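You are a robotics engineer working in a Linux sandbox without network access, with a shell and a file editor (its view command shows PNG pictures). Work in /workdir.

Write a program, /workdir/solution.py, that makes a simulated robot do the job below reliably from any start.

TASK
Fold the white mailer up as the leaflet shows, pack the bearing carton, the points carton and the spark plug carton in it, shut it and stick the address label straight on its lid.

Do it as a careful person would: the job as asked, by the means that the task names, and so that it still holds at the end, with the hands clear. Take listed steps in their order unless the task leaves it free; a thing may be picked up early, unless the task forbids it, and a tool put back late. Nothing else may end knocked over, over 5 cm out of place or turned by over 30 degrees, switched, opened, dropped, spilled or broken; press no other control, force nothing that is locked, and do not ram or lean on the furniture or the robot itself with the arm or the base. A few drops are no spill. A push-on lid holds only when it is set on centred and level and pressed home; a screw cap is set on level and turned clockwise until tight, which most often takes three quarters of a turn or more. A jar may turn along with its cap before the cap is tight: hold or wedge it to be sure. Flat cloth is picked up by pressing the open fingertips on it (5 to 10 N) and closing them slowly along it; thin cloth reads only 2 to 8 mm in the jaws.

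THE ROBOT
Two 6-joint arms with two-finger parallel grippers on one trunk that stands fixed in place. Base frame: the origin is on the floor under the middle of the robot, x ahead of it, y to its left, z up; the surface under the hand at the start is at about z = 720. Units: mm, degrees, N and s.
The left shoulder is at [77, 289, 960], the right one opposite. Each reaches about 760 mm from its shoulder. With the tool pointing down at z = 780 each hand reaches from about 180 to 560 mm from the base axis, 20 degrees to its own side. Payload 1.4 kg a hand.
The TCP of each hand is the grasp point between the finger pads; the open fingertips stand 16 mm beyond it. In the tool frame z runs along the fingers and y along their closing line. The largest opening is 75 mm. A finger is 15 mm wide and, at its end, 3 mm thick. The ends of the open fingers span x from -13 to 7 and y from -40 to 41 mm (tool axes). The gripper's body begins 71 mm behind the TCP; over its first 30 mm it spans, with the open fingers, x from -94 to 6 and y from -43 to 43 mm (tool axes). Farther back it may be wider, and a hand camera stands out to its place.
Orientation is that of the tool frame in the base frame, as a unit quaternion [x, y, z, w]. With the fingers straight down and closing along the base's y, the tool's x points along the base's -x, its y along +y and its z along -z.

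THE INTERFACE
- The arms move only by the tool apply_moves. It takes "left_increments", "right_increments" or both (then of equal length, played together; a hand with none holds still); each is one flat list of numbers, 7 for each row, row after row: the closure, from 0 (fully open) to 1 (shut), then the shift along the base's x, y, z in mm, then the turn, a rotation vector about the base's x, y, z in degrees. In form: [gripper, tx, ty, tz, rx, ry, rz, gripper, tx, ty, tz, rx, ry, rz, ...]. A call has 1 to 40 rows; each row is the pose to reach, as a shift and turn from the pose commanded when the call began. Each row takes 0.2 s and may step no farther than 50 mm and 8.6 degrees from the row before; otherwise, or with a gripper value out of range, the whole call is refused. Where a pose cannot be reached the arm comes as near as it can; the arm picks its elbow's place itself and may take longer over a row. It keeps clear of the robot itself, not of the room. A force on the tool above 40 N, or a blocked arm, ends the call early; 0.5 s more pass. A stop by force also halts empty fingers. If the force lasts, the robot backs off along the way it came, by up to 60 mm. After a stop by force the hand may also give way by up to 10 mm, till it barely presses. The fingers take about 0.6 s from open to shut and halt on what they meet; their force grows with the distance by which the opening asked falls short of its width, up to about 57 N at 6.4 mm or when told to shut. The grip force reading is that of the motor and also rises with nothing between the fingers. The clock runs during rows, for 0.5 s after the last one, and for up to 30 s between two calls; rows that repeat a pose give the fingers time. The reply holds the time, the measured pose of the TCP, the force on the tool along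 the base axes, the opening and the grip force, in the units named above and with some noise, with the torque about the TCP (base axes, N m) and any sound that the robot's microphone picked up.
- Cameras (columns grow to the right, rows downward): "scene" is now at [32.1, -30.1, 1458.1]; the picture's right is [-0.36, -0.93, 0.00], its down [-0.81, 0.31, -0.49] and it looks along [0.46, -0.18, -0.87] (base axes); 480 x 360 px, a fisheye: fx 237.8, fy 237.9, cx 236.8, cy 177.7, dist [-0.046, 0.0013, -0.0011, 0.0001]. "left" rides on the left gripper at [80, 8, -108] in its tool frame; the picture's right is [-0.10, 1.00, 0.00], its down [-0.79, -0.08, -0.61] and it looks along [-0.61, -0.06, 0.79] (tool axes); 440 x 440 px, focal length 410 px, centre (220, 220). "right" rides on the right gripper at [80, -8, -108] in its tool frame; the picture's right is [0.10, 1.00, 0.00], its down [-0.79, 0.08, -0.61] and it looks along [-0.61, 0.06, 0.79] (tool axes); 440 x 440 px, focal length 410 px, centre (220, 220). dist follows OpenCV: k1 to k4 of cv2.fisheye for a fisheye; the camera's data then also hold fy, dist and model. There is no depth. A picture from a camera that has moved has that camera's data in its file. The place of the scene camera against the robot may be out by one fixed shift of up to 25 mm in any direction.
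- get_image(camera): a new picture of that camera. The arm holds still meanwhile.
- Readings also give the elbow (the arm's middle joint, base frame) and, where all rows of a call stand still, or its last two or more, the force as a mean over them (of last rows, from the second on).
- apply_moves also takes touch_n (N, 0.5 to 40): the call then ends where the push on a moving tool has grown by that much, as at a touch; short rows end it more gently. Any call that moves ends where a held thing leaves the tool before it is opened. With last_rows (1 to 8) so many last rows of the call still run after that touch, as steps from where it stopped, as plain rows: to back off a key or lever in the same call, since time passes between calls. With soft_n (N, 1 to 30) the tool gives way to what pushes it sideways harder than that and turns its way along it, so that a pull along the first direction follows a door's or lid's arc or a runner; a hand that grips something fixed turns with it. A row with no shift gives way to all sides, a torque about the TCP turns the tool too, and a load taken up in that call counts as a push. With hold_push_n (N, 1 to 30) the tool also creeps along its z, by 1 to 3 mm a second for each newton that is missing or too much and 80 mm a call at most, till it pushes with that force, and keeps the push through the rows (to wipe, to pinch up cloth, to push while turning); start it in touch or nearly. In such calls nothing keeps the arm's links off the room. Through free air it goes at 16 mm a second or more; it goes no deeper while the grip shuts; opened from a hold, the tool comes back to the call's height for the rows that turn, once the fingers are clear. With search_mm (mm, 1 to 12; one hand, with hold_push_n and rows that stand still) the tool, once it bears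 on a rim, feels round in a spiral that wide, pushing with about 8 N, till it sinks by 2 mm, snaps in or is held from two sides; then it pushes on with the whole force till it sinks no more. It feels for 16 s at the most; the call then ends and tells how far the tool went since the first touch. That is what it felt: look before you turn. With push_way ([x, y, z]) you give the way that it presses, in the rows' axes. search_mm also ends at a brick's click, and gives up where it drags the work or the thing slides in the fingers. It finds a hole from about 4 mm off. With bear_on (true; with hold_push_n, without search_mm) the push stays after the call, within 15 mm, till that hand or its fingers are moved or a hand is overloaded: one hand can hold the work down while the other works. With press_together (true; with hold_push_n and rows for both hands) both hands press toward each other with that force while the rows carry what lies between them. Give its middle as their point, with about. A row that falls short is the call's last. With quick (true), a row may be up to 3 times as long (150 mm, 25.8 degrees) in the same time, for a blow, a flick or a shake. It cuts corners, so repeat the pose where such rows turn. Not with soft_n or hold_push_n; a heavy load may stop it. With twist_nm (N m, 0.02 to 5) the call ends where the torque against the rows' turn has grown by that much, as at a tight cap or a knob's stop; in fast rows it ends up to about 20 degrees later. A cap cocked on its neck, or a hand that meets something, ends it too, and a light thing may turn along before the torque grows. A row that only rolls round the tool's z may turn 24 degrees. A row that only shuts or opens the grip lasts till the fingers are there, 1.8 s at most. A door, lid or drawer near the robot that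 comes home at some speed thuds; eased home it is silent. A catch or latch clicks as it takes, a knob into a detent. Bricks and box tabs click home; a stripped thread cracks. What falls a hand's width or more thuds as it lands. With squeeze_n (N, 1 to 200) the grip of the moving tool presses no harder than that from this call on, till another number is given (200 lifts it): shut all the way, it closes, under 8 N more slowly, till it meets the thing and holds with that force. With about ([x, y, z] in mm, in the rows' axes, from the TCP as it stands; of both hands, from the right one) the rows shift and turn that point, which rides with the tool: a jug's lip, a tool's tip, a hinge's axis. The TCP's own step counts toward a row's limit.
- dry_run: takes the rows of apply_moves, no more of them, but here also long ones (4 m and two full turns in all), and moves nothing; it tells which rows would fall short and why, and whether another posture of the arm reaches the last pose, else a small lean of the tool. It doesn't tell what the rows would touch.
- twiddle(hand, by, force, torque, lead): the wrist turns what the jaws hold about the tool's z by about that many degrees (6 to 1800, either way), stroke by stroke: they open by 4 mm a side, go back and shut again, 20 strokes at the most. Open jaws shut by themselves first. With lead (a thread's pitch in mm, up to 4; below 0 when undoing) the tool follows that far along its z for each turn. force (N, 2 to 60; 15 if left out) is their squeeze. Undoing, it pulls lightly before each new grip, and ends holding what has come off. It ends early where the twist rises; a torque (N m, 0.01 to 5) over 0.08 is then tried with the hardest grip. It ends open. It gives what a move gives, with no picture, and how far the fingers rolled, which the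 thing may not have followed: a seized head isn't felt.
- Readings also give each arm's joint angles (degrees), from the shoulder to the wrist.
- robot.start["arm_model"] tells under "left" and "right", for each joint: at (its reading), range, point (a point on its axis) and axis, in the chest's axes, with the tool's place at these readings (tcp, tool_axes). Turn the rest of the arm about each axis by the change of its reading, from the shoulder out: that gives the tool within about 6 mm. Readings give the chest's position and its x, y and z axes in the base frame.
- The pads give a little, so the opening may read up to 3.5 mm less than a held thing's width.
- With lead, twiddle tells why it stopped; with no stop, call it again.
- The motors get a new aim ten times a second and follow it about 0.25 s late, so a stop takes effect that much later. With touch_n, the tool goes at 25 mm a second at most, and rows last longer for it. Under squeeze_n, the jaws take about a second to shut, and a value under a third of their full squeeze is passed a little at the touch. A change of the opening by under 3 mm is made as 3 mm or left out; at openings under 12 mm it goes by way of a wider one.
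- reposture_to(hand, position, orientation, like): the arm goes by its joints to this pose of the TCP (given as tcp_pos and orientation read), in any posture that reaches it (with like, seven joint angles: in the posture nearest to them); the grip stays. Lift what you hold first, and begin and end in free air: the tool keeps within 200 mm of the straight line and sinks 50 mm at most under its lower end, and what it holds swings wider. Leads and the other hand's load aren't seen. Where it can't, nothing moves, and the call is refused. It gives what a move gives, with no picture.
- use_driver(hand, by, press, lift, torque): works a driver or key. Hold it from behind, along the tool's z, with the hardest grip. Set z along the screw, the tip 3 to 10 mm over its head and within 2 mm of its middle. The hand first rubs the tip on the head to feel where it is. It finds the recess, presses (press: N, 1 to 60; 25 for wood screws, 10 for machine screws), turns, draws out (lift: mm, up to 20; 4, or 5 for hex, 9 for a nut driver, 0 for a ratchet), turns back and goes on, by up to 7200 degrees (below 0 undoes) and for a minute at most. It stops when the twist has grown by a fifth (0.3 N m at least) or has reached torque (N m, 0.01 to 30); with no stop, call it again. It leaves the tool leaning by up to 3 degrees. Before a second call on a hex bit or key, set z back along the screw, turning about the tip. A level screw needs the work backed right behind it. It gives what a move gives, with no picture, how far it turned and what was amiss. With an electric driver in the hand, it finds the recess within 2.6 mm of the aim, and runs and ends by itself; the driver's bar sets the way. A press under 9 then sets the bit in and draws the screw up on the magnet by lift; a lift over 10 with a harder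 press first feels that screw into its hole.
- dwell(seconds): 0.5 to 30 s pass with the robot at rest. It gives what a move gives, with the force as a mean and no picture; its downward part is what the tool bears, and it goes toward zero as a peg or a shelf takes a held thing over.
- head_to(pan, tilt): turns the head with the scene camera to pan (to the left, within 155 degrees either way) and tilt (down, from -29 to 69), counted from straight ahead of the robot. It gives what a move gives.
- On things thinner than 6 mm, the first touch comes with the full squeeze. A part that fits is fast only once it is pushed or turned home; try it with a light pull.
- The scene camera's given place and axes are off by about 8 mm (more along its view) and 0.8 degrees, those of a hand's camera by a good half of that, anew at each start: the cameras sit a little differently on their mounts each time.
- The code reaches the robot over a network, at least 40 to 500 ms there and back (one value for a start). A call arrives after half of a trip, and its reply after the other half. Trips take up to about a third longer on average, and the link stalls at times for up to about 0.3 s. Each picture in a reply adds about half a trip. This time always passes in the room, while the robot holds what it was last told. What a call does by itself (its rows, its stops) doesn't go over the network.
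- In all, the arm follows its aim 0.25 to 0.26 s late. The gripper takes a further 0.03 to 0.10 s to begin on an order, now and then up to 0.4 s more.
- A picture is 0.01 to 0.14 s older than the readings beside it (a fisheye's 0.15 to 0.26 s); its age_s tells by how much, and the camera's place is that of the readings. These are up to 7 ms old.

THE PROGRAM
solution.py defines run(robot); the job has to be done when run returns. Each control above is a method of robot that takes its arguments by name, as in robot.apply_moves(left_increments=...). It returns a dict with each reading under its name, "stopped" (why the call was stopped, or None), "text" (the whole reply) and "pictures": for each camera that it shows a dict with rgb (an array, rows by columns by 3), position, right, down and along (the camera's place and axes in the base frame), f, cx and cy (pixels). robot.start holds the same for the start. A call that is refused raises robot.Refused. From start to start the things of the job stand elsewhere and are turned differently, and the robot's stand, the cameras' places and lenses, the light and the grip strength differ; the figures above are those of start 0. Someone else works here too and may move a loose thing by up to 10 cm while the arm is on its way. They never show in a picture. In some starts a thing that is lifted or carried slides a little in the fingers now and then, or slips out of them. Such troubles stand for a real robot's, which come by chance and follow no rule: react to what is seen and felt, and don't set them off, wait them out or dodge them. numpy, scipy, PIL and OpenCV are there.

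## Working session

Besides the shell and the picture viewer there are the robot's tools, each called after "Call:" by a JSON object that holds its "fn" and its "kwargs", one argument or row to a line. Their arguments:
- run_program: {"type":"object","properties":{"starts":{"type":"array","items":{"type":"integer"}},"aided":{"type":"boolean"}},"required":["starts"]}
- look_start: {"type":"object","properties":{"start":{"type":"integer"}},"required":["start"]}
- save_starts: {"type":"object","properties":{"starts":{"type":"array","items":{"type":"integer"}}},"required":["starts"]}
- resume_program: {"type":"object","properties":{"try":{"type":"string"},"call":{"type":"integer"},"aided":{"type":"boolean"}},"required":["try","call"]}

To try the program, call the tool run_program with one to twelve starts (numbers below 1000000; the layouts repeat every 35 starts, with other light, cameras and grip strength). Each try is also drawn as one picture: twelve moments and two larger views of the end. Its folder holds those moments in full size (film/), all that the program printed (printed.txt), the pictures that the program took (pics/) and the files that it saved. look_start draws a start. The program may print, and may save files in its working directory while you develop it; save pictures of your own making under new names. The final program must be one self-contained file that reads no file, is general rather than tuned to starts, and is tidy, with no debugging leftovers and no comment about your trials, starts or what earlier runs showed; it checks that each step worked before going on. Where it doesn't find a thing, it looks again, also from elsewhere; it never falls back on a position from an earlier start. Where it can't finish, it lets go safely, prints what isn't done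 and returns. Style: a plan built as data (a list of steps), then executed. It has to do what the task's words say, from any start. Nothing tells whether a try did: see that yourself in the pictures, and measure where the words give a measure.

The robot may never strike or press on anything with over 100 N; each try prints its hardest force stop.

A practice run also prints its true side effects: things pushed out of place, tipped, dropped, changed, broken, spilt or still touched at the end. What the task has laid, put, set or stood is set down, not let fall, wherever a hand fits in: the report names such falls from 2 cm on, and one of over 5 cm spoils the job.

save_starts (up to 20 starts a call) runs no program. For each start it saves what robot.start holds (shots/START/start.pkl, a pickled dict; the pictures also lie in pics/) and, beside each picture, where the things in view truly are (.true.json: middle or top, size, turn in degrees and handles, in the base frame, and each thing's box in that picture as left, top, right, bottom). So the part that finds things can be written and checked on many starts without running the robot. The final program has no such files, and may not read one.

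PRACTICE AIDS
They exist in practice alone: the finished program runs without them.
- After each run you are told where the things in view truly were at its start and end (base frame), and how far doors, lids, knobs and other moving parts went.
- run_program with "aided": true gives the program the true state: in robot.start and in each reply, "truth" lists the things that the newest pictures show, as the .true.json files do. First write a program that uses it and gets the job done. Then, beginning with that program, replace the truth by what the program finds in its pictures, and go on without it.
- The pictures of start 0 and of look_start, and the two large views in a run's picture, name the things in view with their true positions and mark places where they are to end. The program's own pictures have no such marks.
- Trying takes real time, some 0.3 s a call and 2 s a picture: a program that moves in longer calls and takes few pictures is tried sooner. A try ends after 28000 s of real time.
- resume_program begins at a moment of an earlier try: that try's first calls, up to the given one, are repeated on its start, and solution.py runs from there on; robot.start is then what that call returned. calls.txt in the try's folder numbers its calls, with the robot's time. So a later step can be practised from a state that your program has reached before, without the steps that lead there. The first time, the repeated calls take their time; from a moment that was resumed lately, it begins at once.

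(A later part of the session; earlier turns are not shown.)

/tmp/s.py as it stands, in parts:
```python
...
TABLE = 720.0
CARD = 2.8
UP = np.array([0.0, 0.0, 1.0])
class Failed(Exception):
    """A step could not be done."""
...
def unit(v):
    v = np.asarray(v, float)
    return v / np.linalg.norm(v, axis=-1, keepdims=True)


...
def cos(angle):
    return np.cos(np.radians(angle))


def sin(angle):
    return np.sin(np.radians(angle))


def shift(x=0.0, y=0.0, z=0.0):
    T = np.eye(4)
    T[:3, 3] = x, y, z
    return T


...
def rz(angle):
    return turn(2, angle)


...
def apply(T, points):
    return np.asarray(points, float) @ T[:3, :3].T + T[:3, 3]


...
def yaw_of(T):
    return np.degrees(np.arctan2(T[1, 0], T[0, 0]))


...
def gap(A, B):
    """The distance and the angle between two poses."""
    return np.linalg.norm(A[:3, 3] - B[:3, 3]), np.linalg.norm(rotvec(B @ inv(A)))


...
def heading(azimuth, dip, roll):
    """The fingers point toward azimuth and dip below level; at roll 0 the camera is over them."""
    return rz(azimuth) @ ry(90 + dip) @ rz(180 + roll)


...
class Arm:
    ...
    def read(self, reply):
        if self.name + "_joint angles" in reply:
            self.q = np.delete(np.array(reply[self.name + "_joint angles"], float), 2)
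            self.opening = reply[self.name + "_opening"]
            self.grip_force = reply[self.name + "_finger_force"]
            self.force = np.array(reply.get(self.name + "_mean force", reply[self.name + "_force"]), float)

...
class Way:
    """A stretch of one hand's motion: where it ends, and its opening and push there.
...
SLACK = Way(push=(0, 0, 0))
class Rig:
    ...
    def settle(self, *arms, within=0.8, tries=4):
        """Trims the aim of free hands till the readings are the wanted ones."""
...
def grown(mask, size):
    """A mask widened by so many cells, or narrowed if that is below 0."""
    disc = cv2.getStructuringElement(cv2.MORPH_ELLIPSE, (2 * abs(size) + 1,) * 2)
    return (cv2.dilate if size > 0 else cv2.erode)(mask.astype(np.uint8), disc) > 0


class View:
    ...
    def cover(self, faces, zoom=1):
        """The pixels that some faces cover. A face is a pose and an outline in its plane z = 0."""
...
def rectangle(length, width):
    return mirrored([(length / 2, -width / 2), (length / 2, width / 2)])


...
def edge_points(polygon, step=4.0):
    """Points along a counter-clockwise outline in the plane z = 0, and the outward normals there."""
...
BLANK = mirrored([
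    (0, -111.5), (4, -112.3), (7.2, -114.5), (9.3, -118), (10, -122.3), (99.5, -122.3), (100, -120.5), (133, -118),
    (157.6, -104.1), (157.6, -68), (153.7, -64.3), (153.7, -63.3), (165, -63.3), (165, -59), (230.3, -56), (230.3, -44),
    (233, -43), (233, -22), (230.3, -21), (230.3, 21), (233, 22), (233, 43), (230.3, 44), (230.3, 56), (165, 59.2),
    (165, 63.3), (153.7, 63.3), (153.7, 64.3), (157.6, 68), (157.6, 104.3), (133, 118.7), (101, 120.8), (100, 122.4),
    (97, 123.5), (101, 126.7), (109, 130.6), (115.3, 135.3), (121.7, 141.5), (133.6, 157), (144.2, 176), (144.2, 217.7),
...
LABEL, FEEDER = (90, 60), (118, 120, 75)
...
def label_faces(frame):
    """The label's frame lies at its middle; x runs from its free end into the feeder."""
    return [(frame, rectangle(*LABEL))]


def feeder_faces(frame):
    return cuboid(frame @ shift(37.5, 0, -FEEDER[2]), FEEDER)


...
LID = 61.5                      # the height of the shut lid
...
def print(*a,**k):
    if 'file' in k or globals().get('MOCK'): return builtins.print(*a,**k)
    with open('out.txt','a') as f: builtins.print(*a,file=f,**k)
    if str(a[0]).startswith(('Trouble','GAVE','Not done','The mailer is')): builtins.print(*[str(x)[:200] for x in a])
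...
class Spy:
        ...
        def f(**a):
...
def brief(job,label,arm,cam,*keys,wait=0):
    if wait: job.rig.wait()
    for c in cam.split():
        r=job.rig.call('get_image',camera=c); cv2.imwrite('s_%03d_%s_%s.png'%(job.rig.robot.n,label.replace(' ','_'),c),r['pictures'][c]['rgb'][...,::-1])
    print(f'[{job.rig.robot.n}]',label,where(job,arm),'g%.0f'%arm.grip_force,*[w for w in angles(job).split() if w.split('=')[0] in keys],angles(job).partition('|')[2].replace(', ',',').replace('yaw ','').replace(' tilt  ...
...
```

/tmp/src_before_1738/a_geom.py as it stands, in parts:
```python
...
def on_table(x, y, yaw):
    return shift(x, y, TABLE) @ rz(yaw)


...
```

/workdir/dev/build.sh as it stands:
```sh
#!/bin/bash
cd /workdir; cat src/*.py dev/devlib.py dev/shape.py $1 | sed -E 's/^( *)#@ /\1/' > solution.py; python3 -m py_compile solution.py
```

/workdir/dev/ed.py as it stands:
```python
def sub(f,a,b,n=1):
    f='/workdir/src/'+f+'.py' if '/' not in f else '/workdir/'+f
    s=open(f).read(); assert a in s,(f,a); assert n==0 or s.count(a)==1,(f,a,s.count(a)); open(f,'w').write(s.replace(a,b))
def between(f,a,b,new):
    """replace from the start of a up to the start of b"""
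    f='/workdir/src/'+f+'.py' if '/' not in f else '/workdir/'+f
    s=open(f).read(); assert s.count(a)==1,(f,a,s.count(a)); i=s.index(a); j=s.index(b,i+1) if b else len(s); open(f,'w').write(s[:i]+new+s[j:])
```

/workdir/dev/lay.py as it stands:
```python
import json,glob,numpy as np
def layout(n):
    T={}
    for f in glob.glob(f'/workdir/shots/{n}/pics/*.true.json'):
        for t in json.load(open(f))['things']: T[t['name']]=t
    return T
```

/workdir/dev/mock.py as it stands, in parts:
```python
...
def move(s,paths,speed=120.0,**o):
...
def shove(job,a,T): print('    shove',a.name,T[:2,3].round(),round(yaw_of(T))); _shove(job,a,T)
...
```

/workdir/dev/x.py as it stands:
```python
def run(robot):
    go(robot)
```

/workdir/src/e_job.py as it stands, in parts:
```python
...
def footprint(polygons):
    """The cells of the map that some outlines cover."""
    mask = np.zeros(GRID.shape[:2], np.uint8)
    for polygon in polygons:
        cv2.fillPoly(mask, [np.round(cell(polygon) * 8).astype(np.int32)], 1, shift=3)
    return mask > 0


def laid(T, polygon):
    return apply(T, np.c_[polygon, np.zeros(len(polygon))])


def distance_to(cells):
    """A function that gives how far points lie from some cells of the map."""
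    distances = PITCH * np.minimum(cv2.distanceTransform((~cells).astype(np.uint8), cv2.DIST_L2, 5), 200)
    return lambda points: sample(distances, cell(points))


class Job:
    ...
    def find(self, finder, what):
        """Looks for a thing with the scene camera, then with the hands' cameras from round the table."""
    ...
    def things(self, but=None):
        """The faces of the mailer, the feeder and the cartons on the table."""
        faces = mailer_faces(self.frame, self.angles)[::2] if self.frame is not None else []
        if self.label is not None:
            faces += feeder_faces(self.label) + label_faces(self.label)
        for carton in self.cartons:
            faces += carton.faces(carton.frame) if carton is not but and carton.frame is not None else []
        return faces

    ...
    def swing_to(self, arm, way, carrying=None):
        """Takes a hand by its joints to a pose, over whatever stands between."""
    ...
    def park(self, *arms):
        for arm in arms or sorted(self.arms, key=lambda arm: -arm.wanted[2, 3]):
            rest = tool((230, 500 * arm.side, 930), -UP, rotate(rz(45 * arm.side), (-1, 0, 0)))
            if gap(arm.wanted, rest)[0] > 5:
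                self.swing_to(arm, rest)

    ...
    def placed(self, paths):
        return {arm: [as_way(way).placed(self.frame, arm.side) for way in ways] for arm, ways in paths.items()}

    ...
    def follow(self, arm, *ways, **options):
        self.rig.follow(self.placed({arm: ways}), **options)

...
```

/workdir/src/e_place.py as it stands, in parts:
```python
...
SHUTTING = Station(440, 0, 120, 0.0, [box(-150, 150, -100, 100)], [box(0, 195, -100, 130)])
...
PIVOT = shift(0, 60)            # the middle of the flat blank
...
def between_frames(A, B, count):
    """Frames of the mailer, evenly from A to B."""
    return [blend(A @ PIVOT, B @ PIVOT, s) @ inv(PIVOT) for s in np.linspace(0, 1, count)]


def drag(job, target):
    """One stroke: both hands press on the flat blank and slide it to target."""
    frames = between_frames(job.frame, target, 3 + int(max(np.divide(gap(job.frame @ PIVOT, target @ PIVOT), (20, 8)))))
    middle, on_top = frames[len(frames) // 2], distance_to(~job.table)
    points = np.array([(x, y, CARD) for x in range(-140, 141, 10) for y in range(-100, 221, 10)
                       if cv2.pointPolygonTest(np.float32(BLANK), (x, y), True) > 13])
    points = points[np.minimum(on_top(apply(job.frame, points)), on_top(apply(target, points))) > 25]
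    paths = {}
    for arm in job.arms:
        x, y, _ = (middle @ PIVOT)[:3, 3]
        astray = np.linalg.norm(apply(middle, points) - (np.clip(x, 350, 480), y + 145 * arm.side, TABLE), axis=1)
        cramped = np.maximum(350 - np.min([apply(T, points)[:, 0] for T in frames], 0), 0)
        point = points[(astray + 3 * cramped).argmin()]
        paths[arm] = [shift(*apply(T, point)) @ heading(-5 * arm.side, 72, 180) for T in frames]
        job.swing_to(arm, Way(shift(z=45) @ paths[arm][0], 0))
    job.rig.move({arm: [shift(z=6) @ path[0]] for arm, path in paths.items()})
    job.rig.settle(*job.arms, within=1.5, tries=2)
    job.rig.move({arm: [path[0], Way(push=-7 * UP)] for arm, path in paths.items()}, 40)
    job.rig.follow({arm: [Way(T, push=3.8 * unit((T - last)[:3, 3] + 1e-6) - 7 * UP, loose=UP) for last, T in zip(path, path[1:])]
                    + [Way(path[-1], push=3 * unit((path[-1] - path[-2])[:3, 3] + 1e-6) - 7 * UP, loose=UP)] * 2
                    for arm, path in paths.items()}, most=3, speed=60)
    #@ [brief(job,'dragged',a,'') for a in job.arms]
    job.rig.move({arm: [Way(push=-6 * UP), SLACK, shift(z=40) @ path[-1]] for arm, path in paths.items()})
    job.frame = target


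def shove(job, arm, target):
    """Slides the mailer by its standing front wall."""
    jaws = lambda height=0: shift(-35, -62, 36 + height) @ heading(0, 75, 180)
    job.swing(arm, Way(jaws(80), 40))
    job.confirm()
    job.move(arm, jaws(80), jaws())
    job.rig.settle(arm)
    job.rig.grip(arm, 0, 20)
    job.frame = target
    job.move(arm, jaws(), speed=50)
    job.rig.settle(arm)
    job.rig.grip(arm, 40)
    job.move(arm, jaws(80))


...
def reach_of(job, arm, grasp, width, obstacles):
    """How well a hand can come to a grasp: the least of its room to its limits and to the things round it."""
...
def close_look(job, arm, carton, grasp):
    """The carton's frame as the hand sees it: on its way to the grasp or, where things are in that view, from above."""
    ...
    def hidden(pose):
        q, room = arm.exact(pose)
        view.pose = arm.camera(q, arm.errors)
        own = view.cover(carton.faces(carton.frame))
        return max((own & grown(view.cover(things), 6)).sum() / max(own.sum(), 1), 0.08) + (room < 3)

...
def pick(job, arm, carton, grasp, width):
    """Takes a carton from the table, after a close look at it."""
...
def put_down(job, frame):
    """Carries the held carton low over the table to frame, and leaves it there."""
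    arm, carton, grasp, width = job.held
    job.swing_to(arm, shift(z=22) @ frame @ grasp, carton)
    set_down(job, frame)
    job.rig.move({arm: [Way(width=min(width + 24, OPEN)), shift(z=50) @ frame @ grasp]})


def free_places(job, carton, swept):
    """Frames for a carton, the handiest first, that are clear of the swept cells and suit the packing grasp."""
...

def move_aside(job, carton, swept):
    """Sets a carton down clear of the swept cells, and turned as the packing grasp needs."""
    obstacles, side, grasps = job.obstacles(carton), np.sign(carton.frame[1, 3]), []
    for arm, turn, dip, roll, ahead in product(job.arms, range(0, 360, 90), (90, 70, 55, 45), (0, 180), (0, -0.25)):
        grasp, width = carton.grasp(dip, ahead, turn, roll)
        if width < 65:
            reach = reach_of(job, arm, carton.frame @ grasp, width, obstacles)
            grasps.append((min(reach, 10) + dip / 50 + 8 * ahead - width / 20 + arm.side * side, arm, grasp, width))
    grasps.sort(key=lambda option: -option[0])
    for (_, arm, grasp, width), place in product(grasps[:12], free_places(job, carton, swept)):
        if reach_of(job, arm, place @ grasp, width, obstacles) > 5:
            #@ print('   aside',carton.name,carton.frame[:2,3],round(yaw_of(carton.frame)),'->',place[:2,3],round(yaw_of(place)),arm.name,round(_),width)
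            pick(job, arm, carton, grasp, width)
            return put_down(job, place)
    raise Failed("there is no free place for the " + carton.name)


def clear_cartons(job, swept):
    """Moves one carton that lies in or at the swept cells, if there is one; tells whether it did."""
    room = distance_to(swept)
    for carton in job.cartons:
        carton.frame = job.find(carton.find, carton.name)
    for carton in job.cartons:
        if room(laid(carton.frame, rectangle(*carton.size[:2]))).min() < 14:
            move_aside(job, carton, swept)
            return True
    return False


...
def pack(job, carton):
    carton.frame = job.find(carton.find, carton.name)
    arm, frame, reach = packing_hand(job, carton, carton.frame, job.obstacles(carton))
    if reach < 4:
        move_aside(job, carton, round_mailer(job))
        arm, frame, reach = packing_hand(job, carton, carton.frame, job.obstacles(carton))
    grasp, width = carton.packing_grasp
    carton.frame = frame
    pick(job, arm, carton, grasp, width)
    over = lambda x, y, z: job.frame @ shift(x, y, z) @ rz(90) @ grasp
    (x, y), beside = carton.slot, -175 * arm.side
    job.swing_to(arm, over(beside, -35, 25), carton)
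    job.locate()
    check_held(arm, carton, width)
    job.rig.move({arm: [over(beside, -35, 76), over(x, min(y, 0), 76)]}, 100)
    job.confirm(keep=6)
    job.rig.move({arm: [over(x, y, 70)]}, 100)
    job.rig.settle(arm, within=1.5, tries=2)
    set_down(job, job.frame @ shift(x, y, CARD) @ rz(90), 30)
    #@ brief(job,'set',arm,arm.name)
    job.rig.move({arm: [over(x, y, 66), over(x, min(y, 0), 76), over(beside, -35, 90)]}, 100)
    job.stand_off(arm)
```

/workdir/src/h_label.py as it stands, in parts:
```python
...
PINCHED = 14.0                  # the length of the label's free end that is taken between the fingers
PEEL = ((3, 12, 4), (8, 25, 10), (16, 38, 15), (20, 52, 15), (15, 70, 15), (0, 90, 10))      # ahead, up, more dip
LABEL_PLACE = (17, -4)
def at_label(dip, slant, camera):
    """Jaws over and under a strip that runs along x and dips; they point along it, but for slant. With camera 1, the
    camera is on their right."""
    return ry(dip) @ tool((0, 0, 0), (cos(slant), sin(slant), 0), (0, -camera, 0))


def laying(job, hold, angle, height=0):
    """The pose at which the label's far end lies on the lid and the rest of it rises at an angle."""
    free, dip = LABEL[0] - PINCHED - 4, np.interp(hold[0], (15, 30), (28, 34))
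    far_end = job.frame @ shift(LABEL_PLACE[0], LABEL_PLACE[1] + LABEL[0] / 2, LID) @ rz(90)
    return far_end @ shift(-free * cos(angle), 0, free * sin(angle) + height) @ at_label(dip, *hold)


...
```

View /workdir/v/a.png

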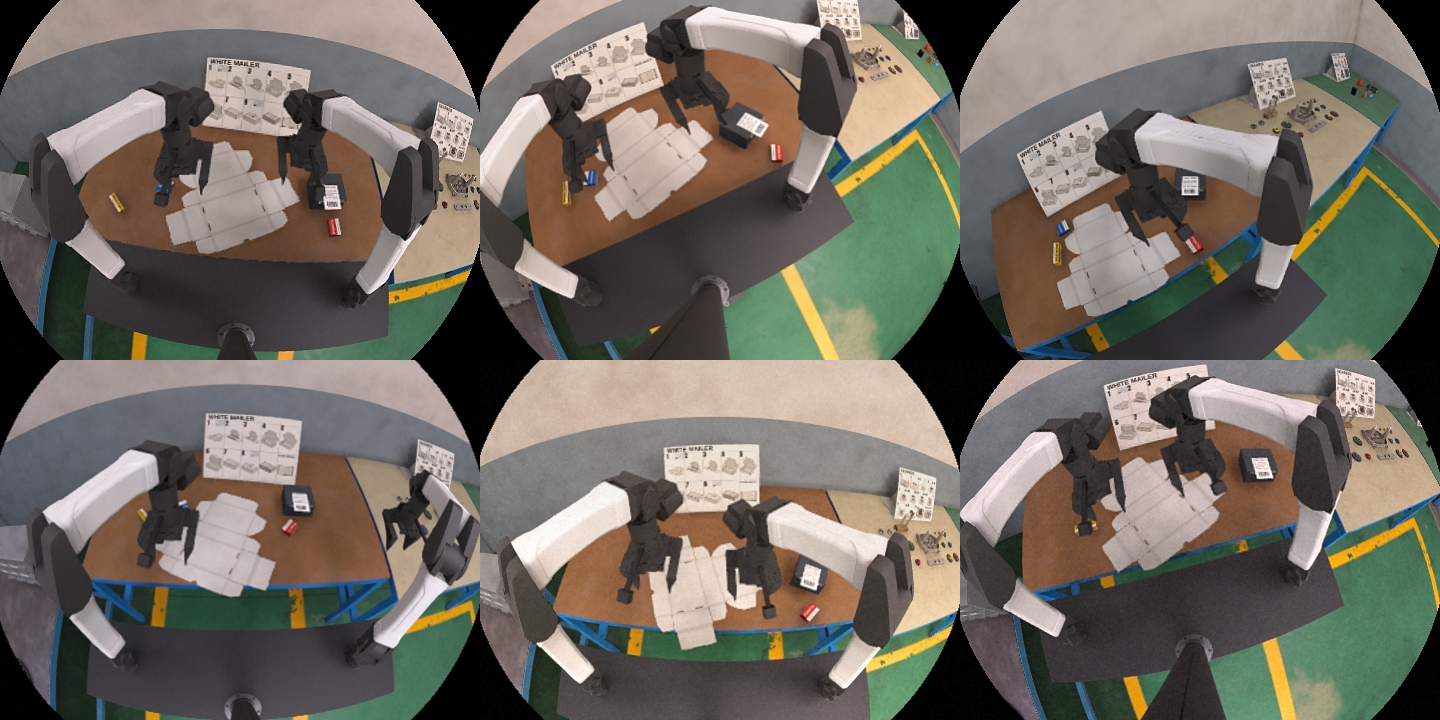

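```bash
cd /workdir/dev; python3 - <<'E'
from ed import *
between('e_place','''def drag(job, target):''','''def shove(job, arm, target):''','''def wipe(job, paths):
    """Presses shut fingertips on something flat, and draws it along their paths."""
    for arm, path in paths.items():
        job.swing_to(arm, Way(shift(z=45) @ path[0], 0))
    job.rig.move({arm: [shift(z=6) @ path[0]] for arm, path in paths.items()})
    job.rig.settle(*paths, within=1.5, tries=2)
    job.rig.move({arm: [path[0], Way(push=-7 * UP)] for arm, path in paths.items()}, 40)
    job.rig.follow({arm: [Way(T, push=3.8 * unit((T - last)[:3, 3] + 1e-6) - 7 * UP, loose=UP) for last, T in zip(path, path[1:])]
                    + [Way(path[-1], push=3 * unit((path[-1] - path[-2])[:3, 3] + 1e-6) - 7 * UP, loose=UP)] * 2
                    for arm, path in paths.items()}, most=3, speed=60)
    #@ [brief(job,'dragged',a,'') for a in paths]
    job.rig.move({arm: [Way(push=-6 * UP), SLACK, shift(z=40) @ path[-1]] for arm, path in paths.items()})


def drag(job, target):
    """One stroke: both hands press on the flat blank and slide it to target."""
    frames = between_frames(job.frame, target, 3 + int(max(np.divide(gap(job.frame @ PIVOT, target @ PIVOT), (20, 8)))))
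    middle, on_top = frames[len(frames) // 2], distance_to(~job.table)
    points = np.array([(x, y, CARD) for x in range(-140, 141, 10) for y in range(-100, 221, 10)
                       if cv2.pointPolygonTest(np.float32(BLANK), (x, y), True) > 13])
    points = points[np.minimum(on_top(apply(job.frame, points)), on_top(apply(target, points))) > 25]
    paths = {}
    for arm in job.arms:
        x, y, _ = (middle @ PIVOT)[:3, 3]
        astray = np.linalg.norm(apply(middle, points) - (np.clip(x, 350, 480), y + 145 * arm.side, TABLE), axis=1)
        cramped = np.maximum(350 - np.min([apply(T, points)[:, 0] for T in frames], 0), 0)
        point = points[(astray + 3 * cramped).argmin()]
        paths[arm] = [shift(*apply(T, point)) @ heading(-5 * arm.side, 72, 180) for T in frames]
    wipe(job, paths)
    job.frame = target


''')
between('e_place','''def move_aside(job, carton, swept):''','''def clear_cartons(job, swept):''','''def good_grasps(job, carton, frame, obstacles):
    """The grasps of a carton at frame that a hand comes to with room to spare: merit, hand, grasp and width."""
    for arm, turn, dip, roll, ahead in product(job.arms, range(0, 360, 90), (90, 70, 55, 45), (0, 180), (0, -0.25)):
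        grasp, width = carton.grasp(dip, ahead, turn, roll)
        reach = reach_of(job, arm, frame @ grasp, width, obstacles) if width < 65 else 0
        if reach > 6:
            yield min(reach, 12) + dip / 50 + 8 * ahead - width / 20 + arm.side * np.sign(frame[1, 3]), arm, grasp, width


def slide(job, carton, obstacles):
    """Draws a carton that no grasp reaches, with shut fingertips on its top, to where one does."""
    arm, rim = job.left if carton.frame[1, 3] > 0 else job.right, edge_points(rectangle(*carton.size[:2]), 10)[0]
    room = distance_to(job.clutter | ~job.table | footprint(laid(*face) for face in job.things(carton)))
    clear = lambda step: room(apply(carton.frame @ shift(*step), rim)).min()
    moves = [distance * np.array([cos(a), sin(a)]) for distance in (50, 80, 110, 140) for a in range(0, 360, 15)
             if max(carton.size[2] * np.abs([cos(a), sin(a)]) / carton.size[:2]) < 0.72]
    moves = [step for step in moves if all(clear(s * step) >= min(clear(0 * step) - 2, 8) for s in np.linspace(0.2, 1, 9))]
    merits = [max(good_grasps(job, carton, carton.frame @ shift(*step), obstacles), default=(0,), key=lambda grasp: grasp[0])[0]
              - np.linalg.norm(step) / 50 for step in moves]
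    touches = [rz(-yaw_of(carton.frame)) @ shift(z=carton.size[2]) @ heading(azimuth, dip, roll)
               for dip in (75, 60, 45, 35) for azimuth in sorted(range(-120, 121, 15), key=abs) for roll in (180, 0, 90, 270)]
    for k in np.argsort(merits)[::-1][:4]:
        reach = lambda touch: min(12, *(reach_of(job, arm, carton.frame @ shift(*s * moves[k]) @ touch, 0, obstacles) for s in (0, 1)))
        touch = max(touches, key=reach)
        #@ print('   slide',carton.name,carton.frame[:2,3],'->',(carton.frame@shift(*moves[k]))[:2,3],round(merits[k],1),round(reach(touch),1),(carton.frame@touch)[:3,2].round(2),(carton.frame@touch)[:3,0].round(2))
        if reach(touch) > 4:
            seen = close_look(job, arm, carton, touch)
            wipe(job, {arm: [seen @ shift(*s * moves[k]) @ touch for s in np.linspace(0, 1, 7)]})
            carton.frame = seen @ shift(*moves[k])
            job.park(arm)
            carton.frame = job.find(carton.find, carton.name)
            return
    raise Failed("the %s is out of reach" % carton.name)


def move_aside(job, carton, swept):
    """Sets a carton down clear of the swept cells, and turned as the packing grasp needs."""
    obstacles = job.obstacles(carton)
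    for _ in range(4):
        grasps = sorted(good_grasps(job, carton, carton.frame, obstacles), key=lambda option: -option[0])
        for (_, arm, grasp, width), place in product(grasps[:12], free_places(job, carton, swept) if grasps else []):
            if reach_of(job, arm, place @ grasp, width, obstacles) > 5:
                #@ print('   aside',carton.name,carton.frame[:2,3],round(yaw_of(carton.frame)),'->',place[:2,3],round(yaw_of(place)),arm.name,round(_),width)
                pick(job, arm, carton, grasp, width)
                return put_down(job, place)
        slide(job, carton, obstacles)
    raise Failed("there is no free place for the " + carton.name)


''')
sub('e_place','''        return max((own & grown(view.cover(things), 6)).sum() / max(own.sum(), 1), 0.08) + (room < 3)''','''        return max((own & grown(view.cover(things), 6)).sum() / max(own.sum(), 1), 0.08) + 2 * (room < 3)''')
sub('e_place','''    if reach < 4:''','''    if reach < 5:''')
sub('e_job','''            faces += feeder_faces(self.label) + label_faces(self.label)
        for carton''','''            faces += feeder_faces(self.label) + label_faces(self.label) + label_faces(shift(z=14) @ self.label)
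        for carton''')
E
cd ..; dev/build.sh dev/x.py; (timeout 500 python3 -u dev/mock.py 11,23,15 0 15 > /tmp/m1.txt 2>&1 &  timeout 500 python3 -u dev/mock.py 17,27,31 0 15 > /tmp/m2.txt 2>&1; wait); cat /tmp/m1.txt /tmp/m2.txt | grep -v 'prise press\|gripped\|set down'
```

```text
#### layout 11 [(416, 70, -84), (415, 30, -88), (395, 160, -86), (440, 0, -90)]
   aside bearing carton [428. 300.] 72 -> [420. 400.] 110 left 12 52
    drag [416.  70.] -84
    fold_fron1762:  BLOCK 5 l 5.1
    fold_fron1771:  BLOCK -2 l 11.0
    fold_fron1771:  BLOCK -12 l 12.2
    fold_fron1771:  BLOCK -16 l 13.4
    fold_fron1771:  BLOCK -16 l 13.5
    fold_fron1771:  BLOCK -8 l 13.9
    fold_fron1771:  BLOCK 4 l 13.9
    fold_back1835:  BLOCK 5 l 6.1
    fold_ears1933/hold_floo1731:  BLOCK 1 r 17.1
    set_wall1920:  BLOCK 0 l 4.0
    fold_ears1941/<lambda>1733:  BLOCK 2 r 15.2
    fold_side2058/hold_floo1731:  BLOCK 4 r 17.1
    fold_side2061/roll_side2014:  BLOCK 4 r 17.1
    fold_side2068/<lambda>1733:  BLOCK 5 r 15.2
    shove left [395. 160.] -86
    shove left [440.   0.] -90
   slide points carton [ 315. -310.] -> [ 306.3 -359.2] 10.8 12 [ 0.1  0.2 -1. ] [0.2 0.9 0.3]
   aside points carton [ 306.3 -359.2] 95 -> [ 320. -400.] 140 right 12 60
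   16 s
#### layout 23 [(416, 50, -86), (415, 10, -90), (395, 130, -86), (440, 0, -90)]
   aside bearing carton [459. 245.] 159 -> [320. 380.] 90 left 12 52
    drag [416.  50.] -86
    fold_fron1762:  BLOCK 4 l 5.3
    fold_fron1771:  BLOCK -2 l 11.0
    fold_fron1771:  BLOCK -12 l 12.2
    fold_fron1771:  BLOCK -17 l 13.0
    fold_fron1771:  BLOCK -17 l 13.5
    fold_fron1771:  BLOCK -10 l 13.9
    fold_fron1771:  BLOCK 1 l 13.9
    prise_win1707/prise1685:  BLOCK 7 l 14.0
    fold_back1835:  BLOCK 4 l 6.1
   aside spark plug carton [448. 362.] -12 -> [440. 400.] 20 left 14 24
    fold_ears1933/hold_floo1731:  BLOCK 5 r 17.1
    set_wall1920:  BLOCK 1 l 4.0
    fold_ears1941/<lambda>1733:  BLOCK 6 r 15.2
    shove left [395. 130.] -86
    shove left [440.   0.] -90
   slide points carton [ 249. -391.] -> [ 249.9 -441. ] 11.4 12 [-0.1  0.2 -1. ] [-0.5  0.8  0.3]
   aside points carton [ 249.9 -441. ] -119 -> [ 320. -480.] 140 right 12 40
   19 s
#### layout 15 [(416, 20, -90), (415, 10, -90), (395, 20, -90), (440, 0, -90)]
   aside bearing carton [687. 134.] 5 -> [440. 360.] 0 left 11 52
   aside points carton [ 349. -274.] -94 -> [ 400. -340.] 0 right 13 40
   aside spark plug carton [585. 192.] 161 -> [560. 340.] 180 left 13 24
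    fold_fron1762:  BLOCK 2 l 5.3
    fold_fron1771:  BLOCK 6 l 9.8
    fold_fron1771:  BLOCK -5 l 11.0
    fold_fron1771:  BLOCK -17 l 12.2
    fold_fron1771:  BLOCK -23 l 13.4
    fold_fron1771:  BLOCK -24 l 13.5
    fold_fron1771:  BLOCK -18 l 13.9
    fold_fron1771:  BLOCK -7 l 13.9
    fold_fron1771:  BLOCK 6 l 13.9
    prise_win1707/prise1680:  BLOCK -1 l 12.3
    prise_win1707/prise1681:  BLOCK -1 l 12.3
    prise_win1707/prise1685:  BLOCK -3 l 12.3
    fold_back1835:  BLOCK 1 l 8.7
    fold_back1839:  BLOCK 7 l 11.3
    set_wall1920:  BLOCK 0 l 4.0
    shove right [395.  20.] -90
    shove right [440.   0.] -90
   11 s
#### layout 17 [(416, 20, -90), (415, 10, -90), (395, 10, -90), (440, 0, -90)]
   aside points carton [ 573. -191.] -129 -> [ 420. -340.] 180 right 12 40
    drag [416.  20.] -90
    drag1388/wipe1367:  BLOCK -1 l 8.0
    fold_fron1762:  BLOCK 4 l 5.1
    fold_fron1771:  BLOCK -2 l 11.0
    fold_fron1771:  BLOCK -13 l 12.2
    fold_fron1771:  BLOCK -19 l 13.4
    fold_fron1771:  BLOCK -20 l 13.5
    fold_fron1771:  BLOCK -14 l 13.9
    fold_fron1771:  BLOCK -4 l 13.9
    prise_win1707/prise1680:  BLOCK 1 l 12.6
    prise_win1707/prise1681:  BLOCK 1 l 12.6
    prise_win1707/prise1685:  BLOCK -2 l 12.5
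    fold_back1835:  BLOCK 1 l 7.3
    fold_back1839:  BLOCK 7 l 11.3
    set_wall1920:  BLOCK 1 l 4.0
    shove right [395.  10.] -90
    shove right [440.   0.] -90
   slide bearing carton [676. 241.] -> [635.  269.7] 10.5 12 [ 0.5  0.  -0.9] [ 0. -1.  0.]
    move_asid1600/slide1582/wipe1366:  BLOCK -21 l 7.0
    slide1582/wipe1367:  BLOCK -52 l 8.0
    move_asid1600/slide1582/wipe1371:  BLOCK -26 l 6.7
   aside bearing carton [635.  269.7] 115 -> [420. 320.] 90 left 12 52
   28 s
#### layout 27 [(416, 20, -90), (415, 10, -90), (395, 110, -87), (440, 0, -90)]
    drag [428.  71.] -127
    drag1388/wipe1367:  BLOCK -11 l 8.0
    drag [416.  20.] -90
    drag1388/wipe1367:  BLOCK -11 l 8.0
    fold_fron1762:  BLOCK 4 l 5.1
    fold_fron1771:  BLOCK -2 l 11.0
    fold_fron1771:  BLOCK -13 l 12.2
    fold_fron1771:  BLOCK -19 l 13.4
    fold_fron1771:  BLOCK -20 l 13.5
    fold_fron1771:  BLOCK -14 l 13.9
    fold_fron1771:  BLOCK -4 l 13.9
    prise_win1707/prise1680:  BLOCK 1 l 12.6
    prise_win1707/prise1681:  BLOCK 1 l 12.6
    prise_win1707/prise1685:  BLOCK -2 l 12.5
    fold_back1835:  BLOCK 1 l 7.3
    fold_back1839:  BLOCK 7 l 11.3
   aside bearing carton [529. 338.] -27 -> [440. 380.] 20 left 12 52
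    set_wall1920:  BLOCK 1 l 4.0
    shove left [395. 110.] -87
    shove left [440.   0.] -90
   aside points carton [ 340. -329.] 41 -> [ 360. -240.] 160 right 12 40
   slide spark plug carton [720. 284.] -> [670.1 280.5] 11.7 12 [ 0.7  0.  -0.7] [-0.7 -0.  -0.7]
    move_asid1600/slide1582/wipe1366:  BLOCK -33 l 7.0
    slide1582/wipe1367:  BLOCK -65 l 8.0
    move_asid1600/slide1582/wipe1371:  BLOCK -38 l 6.7
   aside spark plug carton [670.1 280.5] 49 -> [420. 320.] 0 left 13 24
   17 s
#### layout 31 [(416, 20, -90), (415, 10, -90), (395, 50, -89), (440, 0, -90)]
   aside points carton [ 520. -200.] 0 -> [ 340. -320.] -40 right 12 40
   aside spark plug carton [424. 270.] -91 -> [420. 340.] 180 left 14 24
    drag [416.  20.] -90
    drag1388/wipe1367:  BLOCK -10 r 8.0
    fold_fron1762:  BLOCK 4 l 5.1
    fold_fron1771:  BLOCK -2 l 11.0
    fold_fron1771:  BLOCK -13 l 12.2
    fold_fron1771:  BLOCK -19 l 13.4
    fold_fron1771:  BLOCK -20 l 13.5
    fold_fron1771:  BLOCK -14 l 13.9
    fold_fron1771:  BLOCK -4 l 13.9
    prise_win1707/prise1680:  BLOCK 1 l 12.6
    prise_win1707/prise1681:  BLOCK 1 l 12.6
    prise_win1707/prise1685:  BLOCK -2 l 12.5
    fold_back1835:  BLOCK 1 l 7.3
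    fold_back1839:  BLOCK 7 l 11.3
    set_wall1920:  BLOCK 1 l 4.0
    shove right [395.  50.] -89
    shove right [440.   0.] -90
   11 s
```

```bash
cd /workdir/dev; python3 - <<'E'
from ed import *
sub('e_place','''def wipe(job, paths):
    """Presses shut fingertips on something flat, and draws it along their paths."""''','''def wipe(job, paths, force):
    """Presses shut fingertips on something flat, and draws it along their paths."""''')
between('e_place','''    job.rig.move({arm: [path[0], Way(push=-7 * UP)]''','''def drag(job, target):''','''    pulling = lambda last, T, share: Way(T, push=force * (share * unit((T - last)[:3, 3] + 1e-6) - UP), loose=UP)
    job.rig.move({arm: [path[0], Way(push=-force * UP)] for arm, path in paths.items()}, 40)
    job.rig.follow({arm: [pulling(*stretch, 0.54) for stretch in zip(path, path[1:])] + [pulling(*path[-2:], 0.43)] * 2
                    for arm, path in paths.items()}, most=0.43 * force, speed=60)
    #@ [brief(job,'dragged',a,'') for a in paths]
    job.rig.move({arm: [Way(push=-0.86 * force * UP), SLACK, shift(z=40) @ path[-1]] for arm, path in paths.items()})


''')
sub('e_place','''    wipe(job, paths)
''','''    wipe(job, paths, 7)
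''')
sub('e_place','''for s in np.linspace(0, 1, 7)]})''','''for s in np.linspace(0, 1, 7)]}, 5)''')
E
cd ..; dev/build.sh dev/x.py
cat > /tmp/lab.py <<'E'
import sys; sys.argv=['x','24']
src=open('/workdir/dev/mock.py').read(); head,main=src.split('#MAIN'); exec(head)
setup=main.split("for n in eval('['+sys.argv[1]+']'):\n")[1].split("    job.park()")[0]
import textwrap,collections
holds=collections.Counter()
def path(label, dip, slant, camera):
        pose = lambda x, y, z, more=0: label @ shift(PINCHED - LABEL[0] / 2 + x, y, z) @ at_label(dip + more, slant, camera)
        return ([pose(-back * cos(slant), -back * sin(slant), up) for back, up in ((42, 28), (22, 5), (0, 0))]
                + [pose(ahead, 0, up, more) for ahead, up, more in PEEL])
for n in range(35):
    exec(textwrap.dedent(setup)); job.frame=SHUTTING.place(job); arm=job.right
    def merit(dip, slant, camera):
        room = arm.room(*path(job.label, dip, slant, camera), *(laying(job, (slant, camera), *p) for p in ((5, 0), (38, 30))))
        return min(room, 6) - abs(dip - 30) / 4 - abs(slant - 5) / 20 + camera
    dip,*hold=max(product((25, 30, 35), range(-20, 61, 5), (1, -1)), key=lambda choice: merit(*choice)); holds[tuple(hold)]+=1
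    print(n,job.frame[:2,3],dip,hold,round(merit(dip,*hold),1),end=' | ')
print(); print(holds)
dab = lambda y, height=0: shift(LABEL_PLACE[0], LABEL_PLACE[1] + y, LID + height) @ heading(-20, 49, 180)
def table(title,f):
    print(title)
    for x in (340,380,410,440,480,540,580):
        out=[]
        for yaw in (-110,-90,-70):
            for y in (-100,-50,0,50,100):
                job.frame=on_table(x,y,yaw); out.append('%4.0f'%min(f(),30))
            out.append(' |')
        print(x,*out)
P=lambda arm,*T:[w.tip for w in job.placed({arm:T})[arm]]
for hold in [(5,1),(25,1),(45,1),(60,-1)]:
    table(hold,lambda:arm.room(*(laying(job,hold,*p) for p in ((5,0),(38,30)))))
table('dab',lambda:job.left.room(*P(job.left,dab(24),dab(24,20))))
table('dabs',lambda:job.left.room(*P(job.left,*[shift(17,y,LID)@heading(60,80,180) for y in (-40,32)])))
table('press',lambda:job.right.room(*P(job.right,shift(-24,-35,LID)@heading(0,75,180),shift(-24,-35,LID+70)@heading(0,75,180))))
table('lid look',lambda:job.left.room(*P(job.left,shift(-150, 0, 120) @ heading(0, 82, 180))))
table('push front',lambda:max(job.left.room(*P(job.left,shift(0, -85, 25) @ heading(a, d, 180))) for a in (90,) for d in (60,75,90)))
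E
python3 /tmp/lab.py; grep -h "has been moved\|isn't where" runs/10[34]*/out.txt | sort | uniq -c; sed -n '/^def heading/,/^def by_finger/p' src/a_geom.py
```

```text
0 [440.   0.] 30 [5, 1] 6.9 | 1 [440.  20.] 30 [-20, 1] 5.8 | 2 [440.   0.] 30 [15, -1] 4.5 | 3 [440.   0.] 30 [15, -1] 4.5 | 4 [440.   0.] 30 [-10, 1] 6.2 | 5 [440.   0.] 30 [5, 1] 7.0 | 6 [440.  40.] 30 [5, 1] 7.0 | 7 [440.   0.] 30 [5, 1] 7.0 | 8 [440.   0.] 30 [15, -1] 4.5 | 9 [440.   0.] 30 [5, 1] 7.0 | 10 [440.   0.] 35 [60, -1] -4.5 | 11 [440.   0.] 30 [30, -1] 3.8 | 12 [440.   0.] 30 [5, 1] 7.0 | 13 [440.   0.] 30 [0, 1] 6.8 | 14 [440.   0.] 30 [5, 1] 7.0 | 15 [440.   0.] 30 [5, 1] 7.0 | 16 [440.   0.] 30 [5, 1] 7.0 | 17 [440.   0.] 30 [5, 1] 7.0 | 18 [440.   0.] 30 [5, 1] 7.0 | 19 [440.   0.] 30 [15, -1] 4.5 | 20 [440.  70.] 30 [15, 1] 6.5 | 21 [440.   0.] 30 [5, 1] 7.0 | 22 [440.  70.] 30 [5, 1] 7.0 | 23 [440.   0.] 30 [35, -1] 3.1 | 24 [440.   0.] 30 [5, 1] 7.0 | 25 [440.   0.] 30 [5, 1] 7.0 | 26 [440.   0.] 30 [15, -1] 4.5 | 27 [440.   0.] 30 [5, 1] 7.0 | 28 [440.   0.] 30 [5, 1] 7.0 | 29 [440.   0.] 30 [15, -1] 4.5 | 30 [440.   0.] 30 [5, 1] 7.0 | 31 [440.   0.] 30 [-15, 1] 6.0 | 32 [434.  10.] 30 [5, 1] 7.0 | 33 [434.  90.] 30 [5, 1] 7.0 | 34 [440.   0.] 30 [5, 1] 7.0 | 
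Counter({(5, 1): 21, (15, -1): 6, (-20, 1): 1, (-10, 1): 1, (60, -1): 1, (30, -1): 1, (0, 1): 1, (15, 1): 1, (35, -1): 1, (-15, 1): 1})
(5, 1)
340  -22  -22  -22  -22  -22  |  -30  -30  -30  -30  -30  |  -27  -26  -26  -26  -26  |
380   -2   -2   -2   -2   -2  |  -10  -10  -10  -10  -10  |   -6   -6   -6   -6   -6  |
410   13   13   13   13   13  |    5    5    5    5    5  |    3    9    9    9    9  |
440   28   28   28   28   27  |   20   20   20   20   20  |    9   18   24   24   24  |
480   30   30   30   30   22  |   30   30   30   30   30  |   16   22   30   30   30  |
540   30   30   30   30    0  |   30   30   30   30   30  |   26   30   30   30   30  |
580   30   30   30   23  -15  |   30   30   30   30   30  |   30   30   30   30   30  |
(25, 1)
340  -30  -30  -30  -30  -30  |  -27  -26  -26  -26  -26  |  -19  -12  -12  -11  -11  |
380  -10  -10  -10  -10  -10  |   -6   -6   -6   -6   -6  |   -1    5    9    9    9  |
410    5    6    6    6    5  |    8    9    9    9    9  |    8   12   18   24   24  |
440   21   21   21   21   21  |   13   21   24   24   24  |   16   18   22   28   30  |
480   30   30   30   30   30  |   19   26   30   30   30  |   25   25   29   30   30  |
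540   30   30   30   30   30  |   29   30   30   30   30  |   25   30   30   30   30  |
580   30   30   30   30   30  |   30   30   30   30   30  |   24   29   30   30   30  |
(45, 1)
340  -30  -30  -29  -29  -29  |  -36  -18  -15  -15  -15  |    3   -4   -1    6   10  |
380  -10   -9   -9   -9   -9  |  -16   -8    2    5    5  |   12   10   10   13   19  |
410   -4    6    6    6    6  |   -5   -0    7   15   20  |   18   19   17   19   24  |
440    2   11   20   21   21  |    3    6   12   19   26  |   17   27   24   25   28  |
480    9   16   23   30   30  |   13   15   19   24   30  |   15   25   30   30   30  |
540   19   24   30   30   30  |   26   26   29   30   30  |   14   22   29   30   30  |
580   26   30   30   30   30  |   30   30   30   30   30  |   13   21   27   30   30  |
(60, -1)
340  -53  -46  -34  -22  -10  |   -9  -19  -19  -14   -7  |   14   18   18   12   13  |
380  -36  -32  -24  -15   -6  |    4   -6   -8   -5    1  |   14   18   24   23   18  |
410  -25  -23  -17   -9   -4  |   12    3    0    2    5  |   14   17   23   25   19  |
440  -15  -14  -10   -3   -3  |   19   10    8    9    6  |   14   17   22   27   21  |
480   -4   -4   -1    0   -2  |   27   20   14   11    8  |   14   17   21   26   23  |
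540   10    6    4    2   -0  |   28   21   16   12    9  |   14   16   20   24   26  |
580   10    7    4    2    1  |   28   21   17   13   10  |   14   16   20   23   25  |
dab
340   29   30   23   16    7  |   30   30   30   30   30  |   30   30   30   30   30  |
380    1   21   19   12    5  |   30   30   30   30   28  |   30   30   30   30   30  |
410  -19    3   15   10    3  |   24   30   30   30   26  |   30   30   30   30   30  |
440  -44  -20   -5    6    1  |   -1   23   30   30   25  |   30   30   30   30   30  |
480  -79  -55  -35  -18  -15  |  -30  -15    9   22   21  |   13   30   30   30   30  |
540 -131 -109  -91  -76  -64  |  -83  -62  -45  -32  -23  |  -37  -15   -2   14   21  |
580 -166 -146 -128 -114 -103  | -119  -99  -83  -71  -62  |  -72  -51  -35  -22  -15  |
dabs
340    2   24   24   24   24  |    7   12   12   13   13  |    9   10   10   10   10  |
380  -18   16   30   30   30  |  -16   18   30   30   30  |  -15   22   30   30   30  |
410  -37  -15   26   30   30  |  -35  -12   26   30   30  |  -29    2   29   30   30  |
440  -57  -22    8   30   30  |  -56  -22    8   30   30  |  -50  -17   12   30   30  |
480  -85  -52  -21    3   25  |  -84  -52  -22    1   23  |  -79  -47  -18    5   24  |
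540 -129  -99  -70  -45  -23  | -129  -99  -71  -47  -26  | -125  -95  -69  -45  -25  |
580 -160 -131 -104  -80  -59  | -160 -132 -105  -82  -62  | -156 -128 -103  -81  -62  |
press
340   30   30   30   30   30  |   30   30   30   30   30  |   30   30   30   30   30  |
380   30   30   30   30   30  |   30   30   30   30   30  |   30   30   30   30   27  |
410   30   30   30   30   28  |   30   30   30   30   28  |   30   30   30   28   22  |
440   30   30   30   30   15  |   30   30   30   30   16  |   30   30   27   23   11  |
480   30   30   30   20  -15  |   30   30   28   19  -15  |   25   23   20   12  -16  |
540   29   24    3  -21  -51  |   22   18   -5  -24  -52  |   12    7  -15  -34  -61  |
580   11  -15  -27  -52  -81  |    1  -15  -32  -56  -83  |  -15  -25  -44  -66  -92  |
lid look
340   30   30   30   29   21  |   30   30   30   30   30  |   28   29   29   29   29  |
380   25   29   30   27   20  |   30   30   30   30   30  |   30   30   30   30   30  |
410   19   24   27   26   19  |   30   30   30   30   30  |   30   30   30   30   30  |
440    9   18   22   24   18  |   26   30   30   30   30  |   30   30   30   30   30  |
480  -22  -10   11   15   17  |   17   23   26   28   29  |   28   30   30   30   30  |
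540  -73  -53  -36  -23  -15  |  -27  -15    9   15   17  |    6   22   26   29   30  |
580 -108  -89  -73  -61  -54  |  -62  -42  -26  -15  -15  |  -24  -15   13   20   21  |
push front
340   -2   -2   -2   -2   -2  |   -7   -7   -7   -7   -7  |   -2   -2   -2   -2   -2  |
380   18   18   18   18   18  |   13   13   13   13   13  |   18   18   18   18   18  |
410   29   30   30   30   30  |   23   28   28   28   28  |   18   30   30   30   30  |
440   30   30   30   30   30  |   27   30   30   30   30  |   22   30   30   30   30  |
480   30   30   30   30   30  |   30   30   30   30   30  |    9   30   30   30   30  |
540   30   30   30   30   30  |   27   30   30   30   30  |  -20   17   30   30   30  |
580   30   30   30   30   30  |    6   30   30   30   30  |  -44  -15   25   30   30  |
      1 Trouble as I tried to lay the mailer ready: the bearing carton isn't where it was.
      5 Trouble as I tried to pack the points carton: the points carton isn't where it was.
      1 Trouble as I tried to pack the spark plug carton: the spark plug carton has been moved.
      4 Trouble as I tried to pack the spark plug carton: the spark plug carton isn't where it was.
      1 Trouble as I tried to shut the lid: the mailer has been moved.
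      3 Trouble as I tried to stick the label on: the label isn't where it was.
      2 Trouble as I tried to stick the label on: the mailer has been moved.
def heading(azimuth, dip, roll):
    """The fingers point toward azimuth and dip below level; at roll 0 the camera is over them."""
    return rz(azimuth) @ ry(90 + dip) @ rz(180 + roll)


def by_finger(T, toward, width):
```

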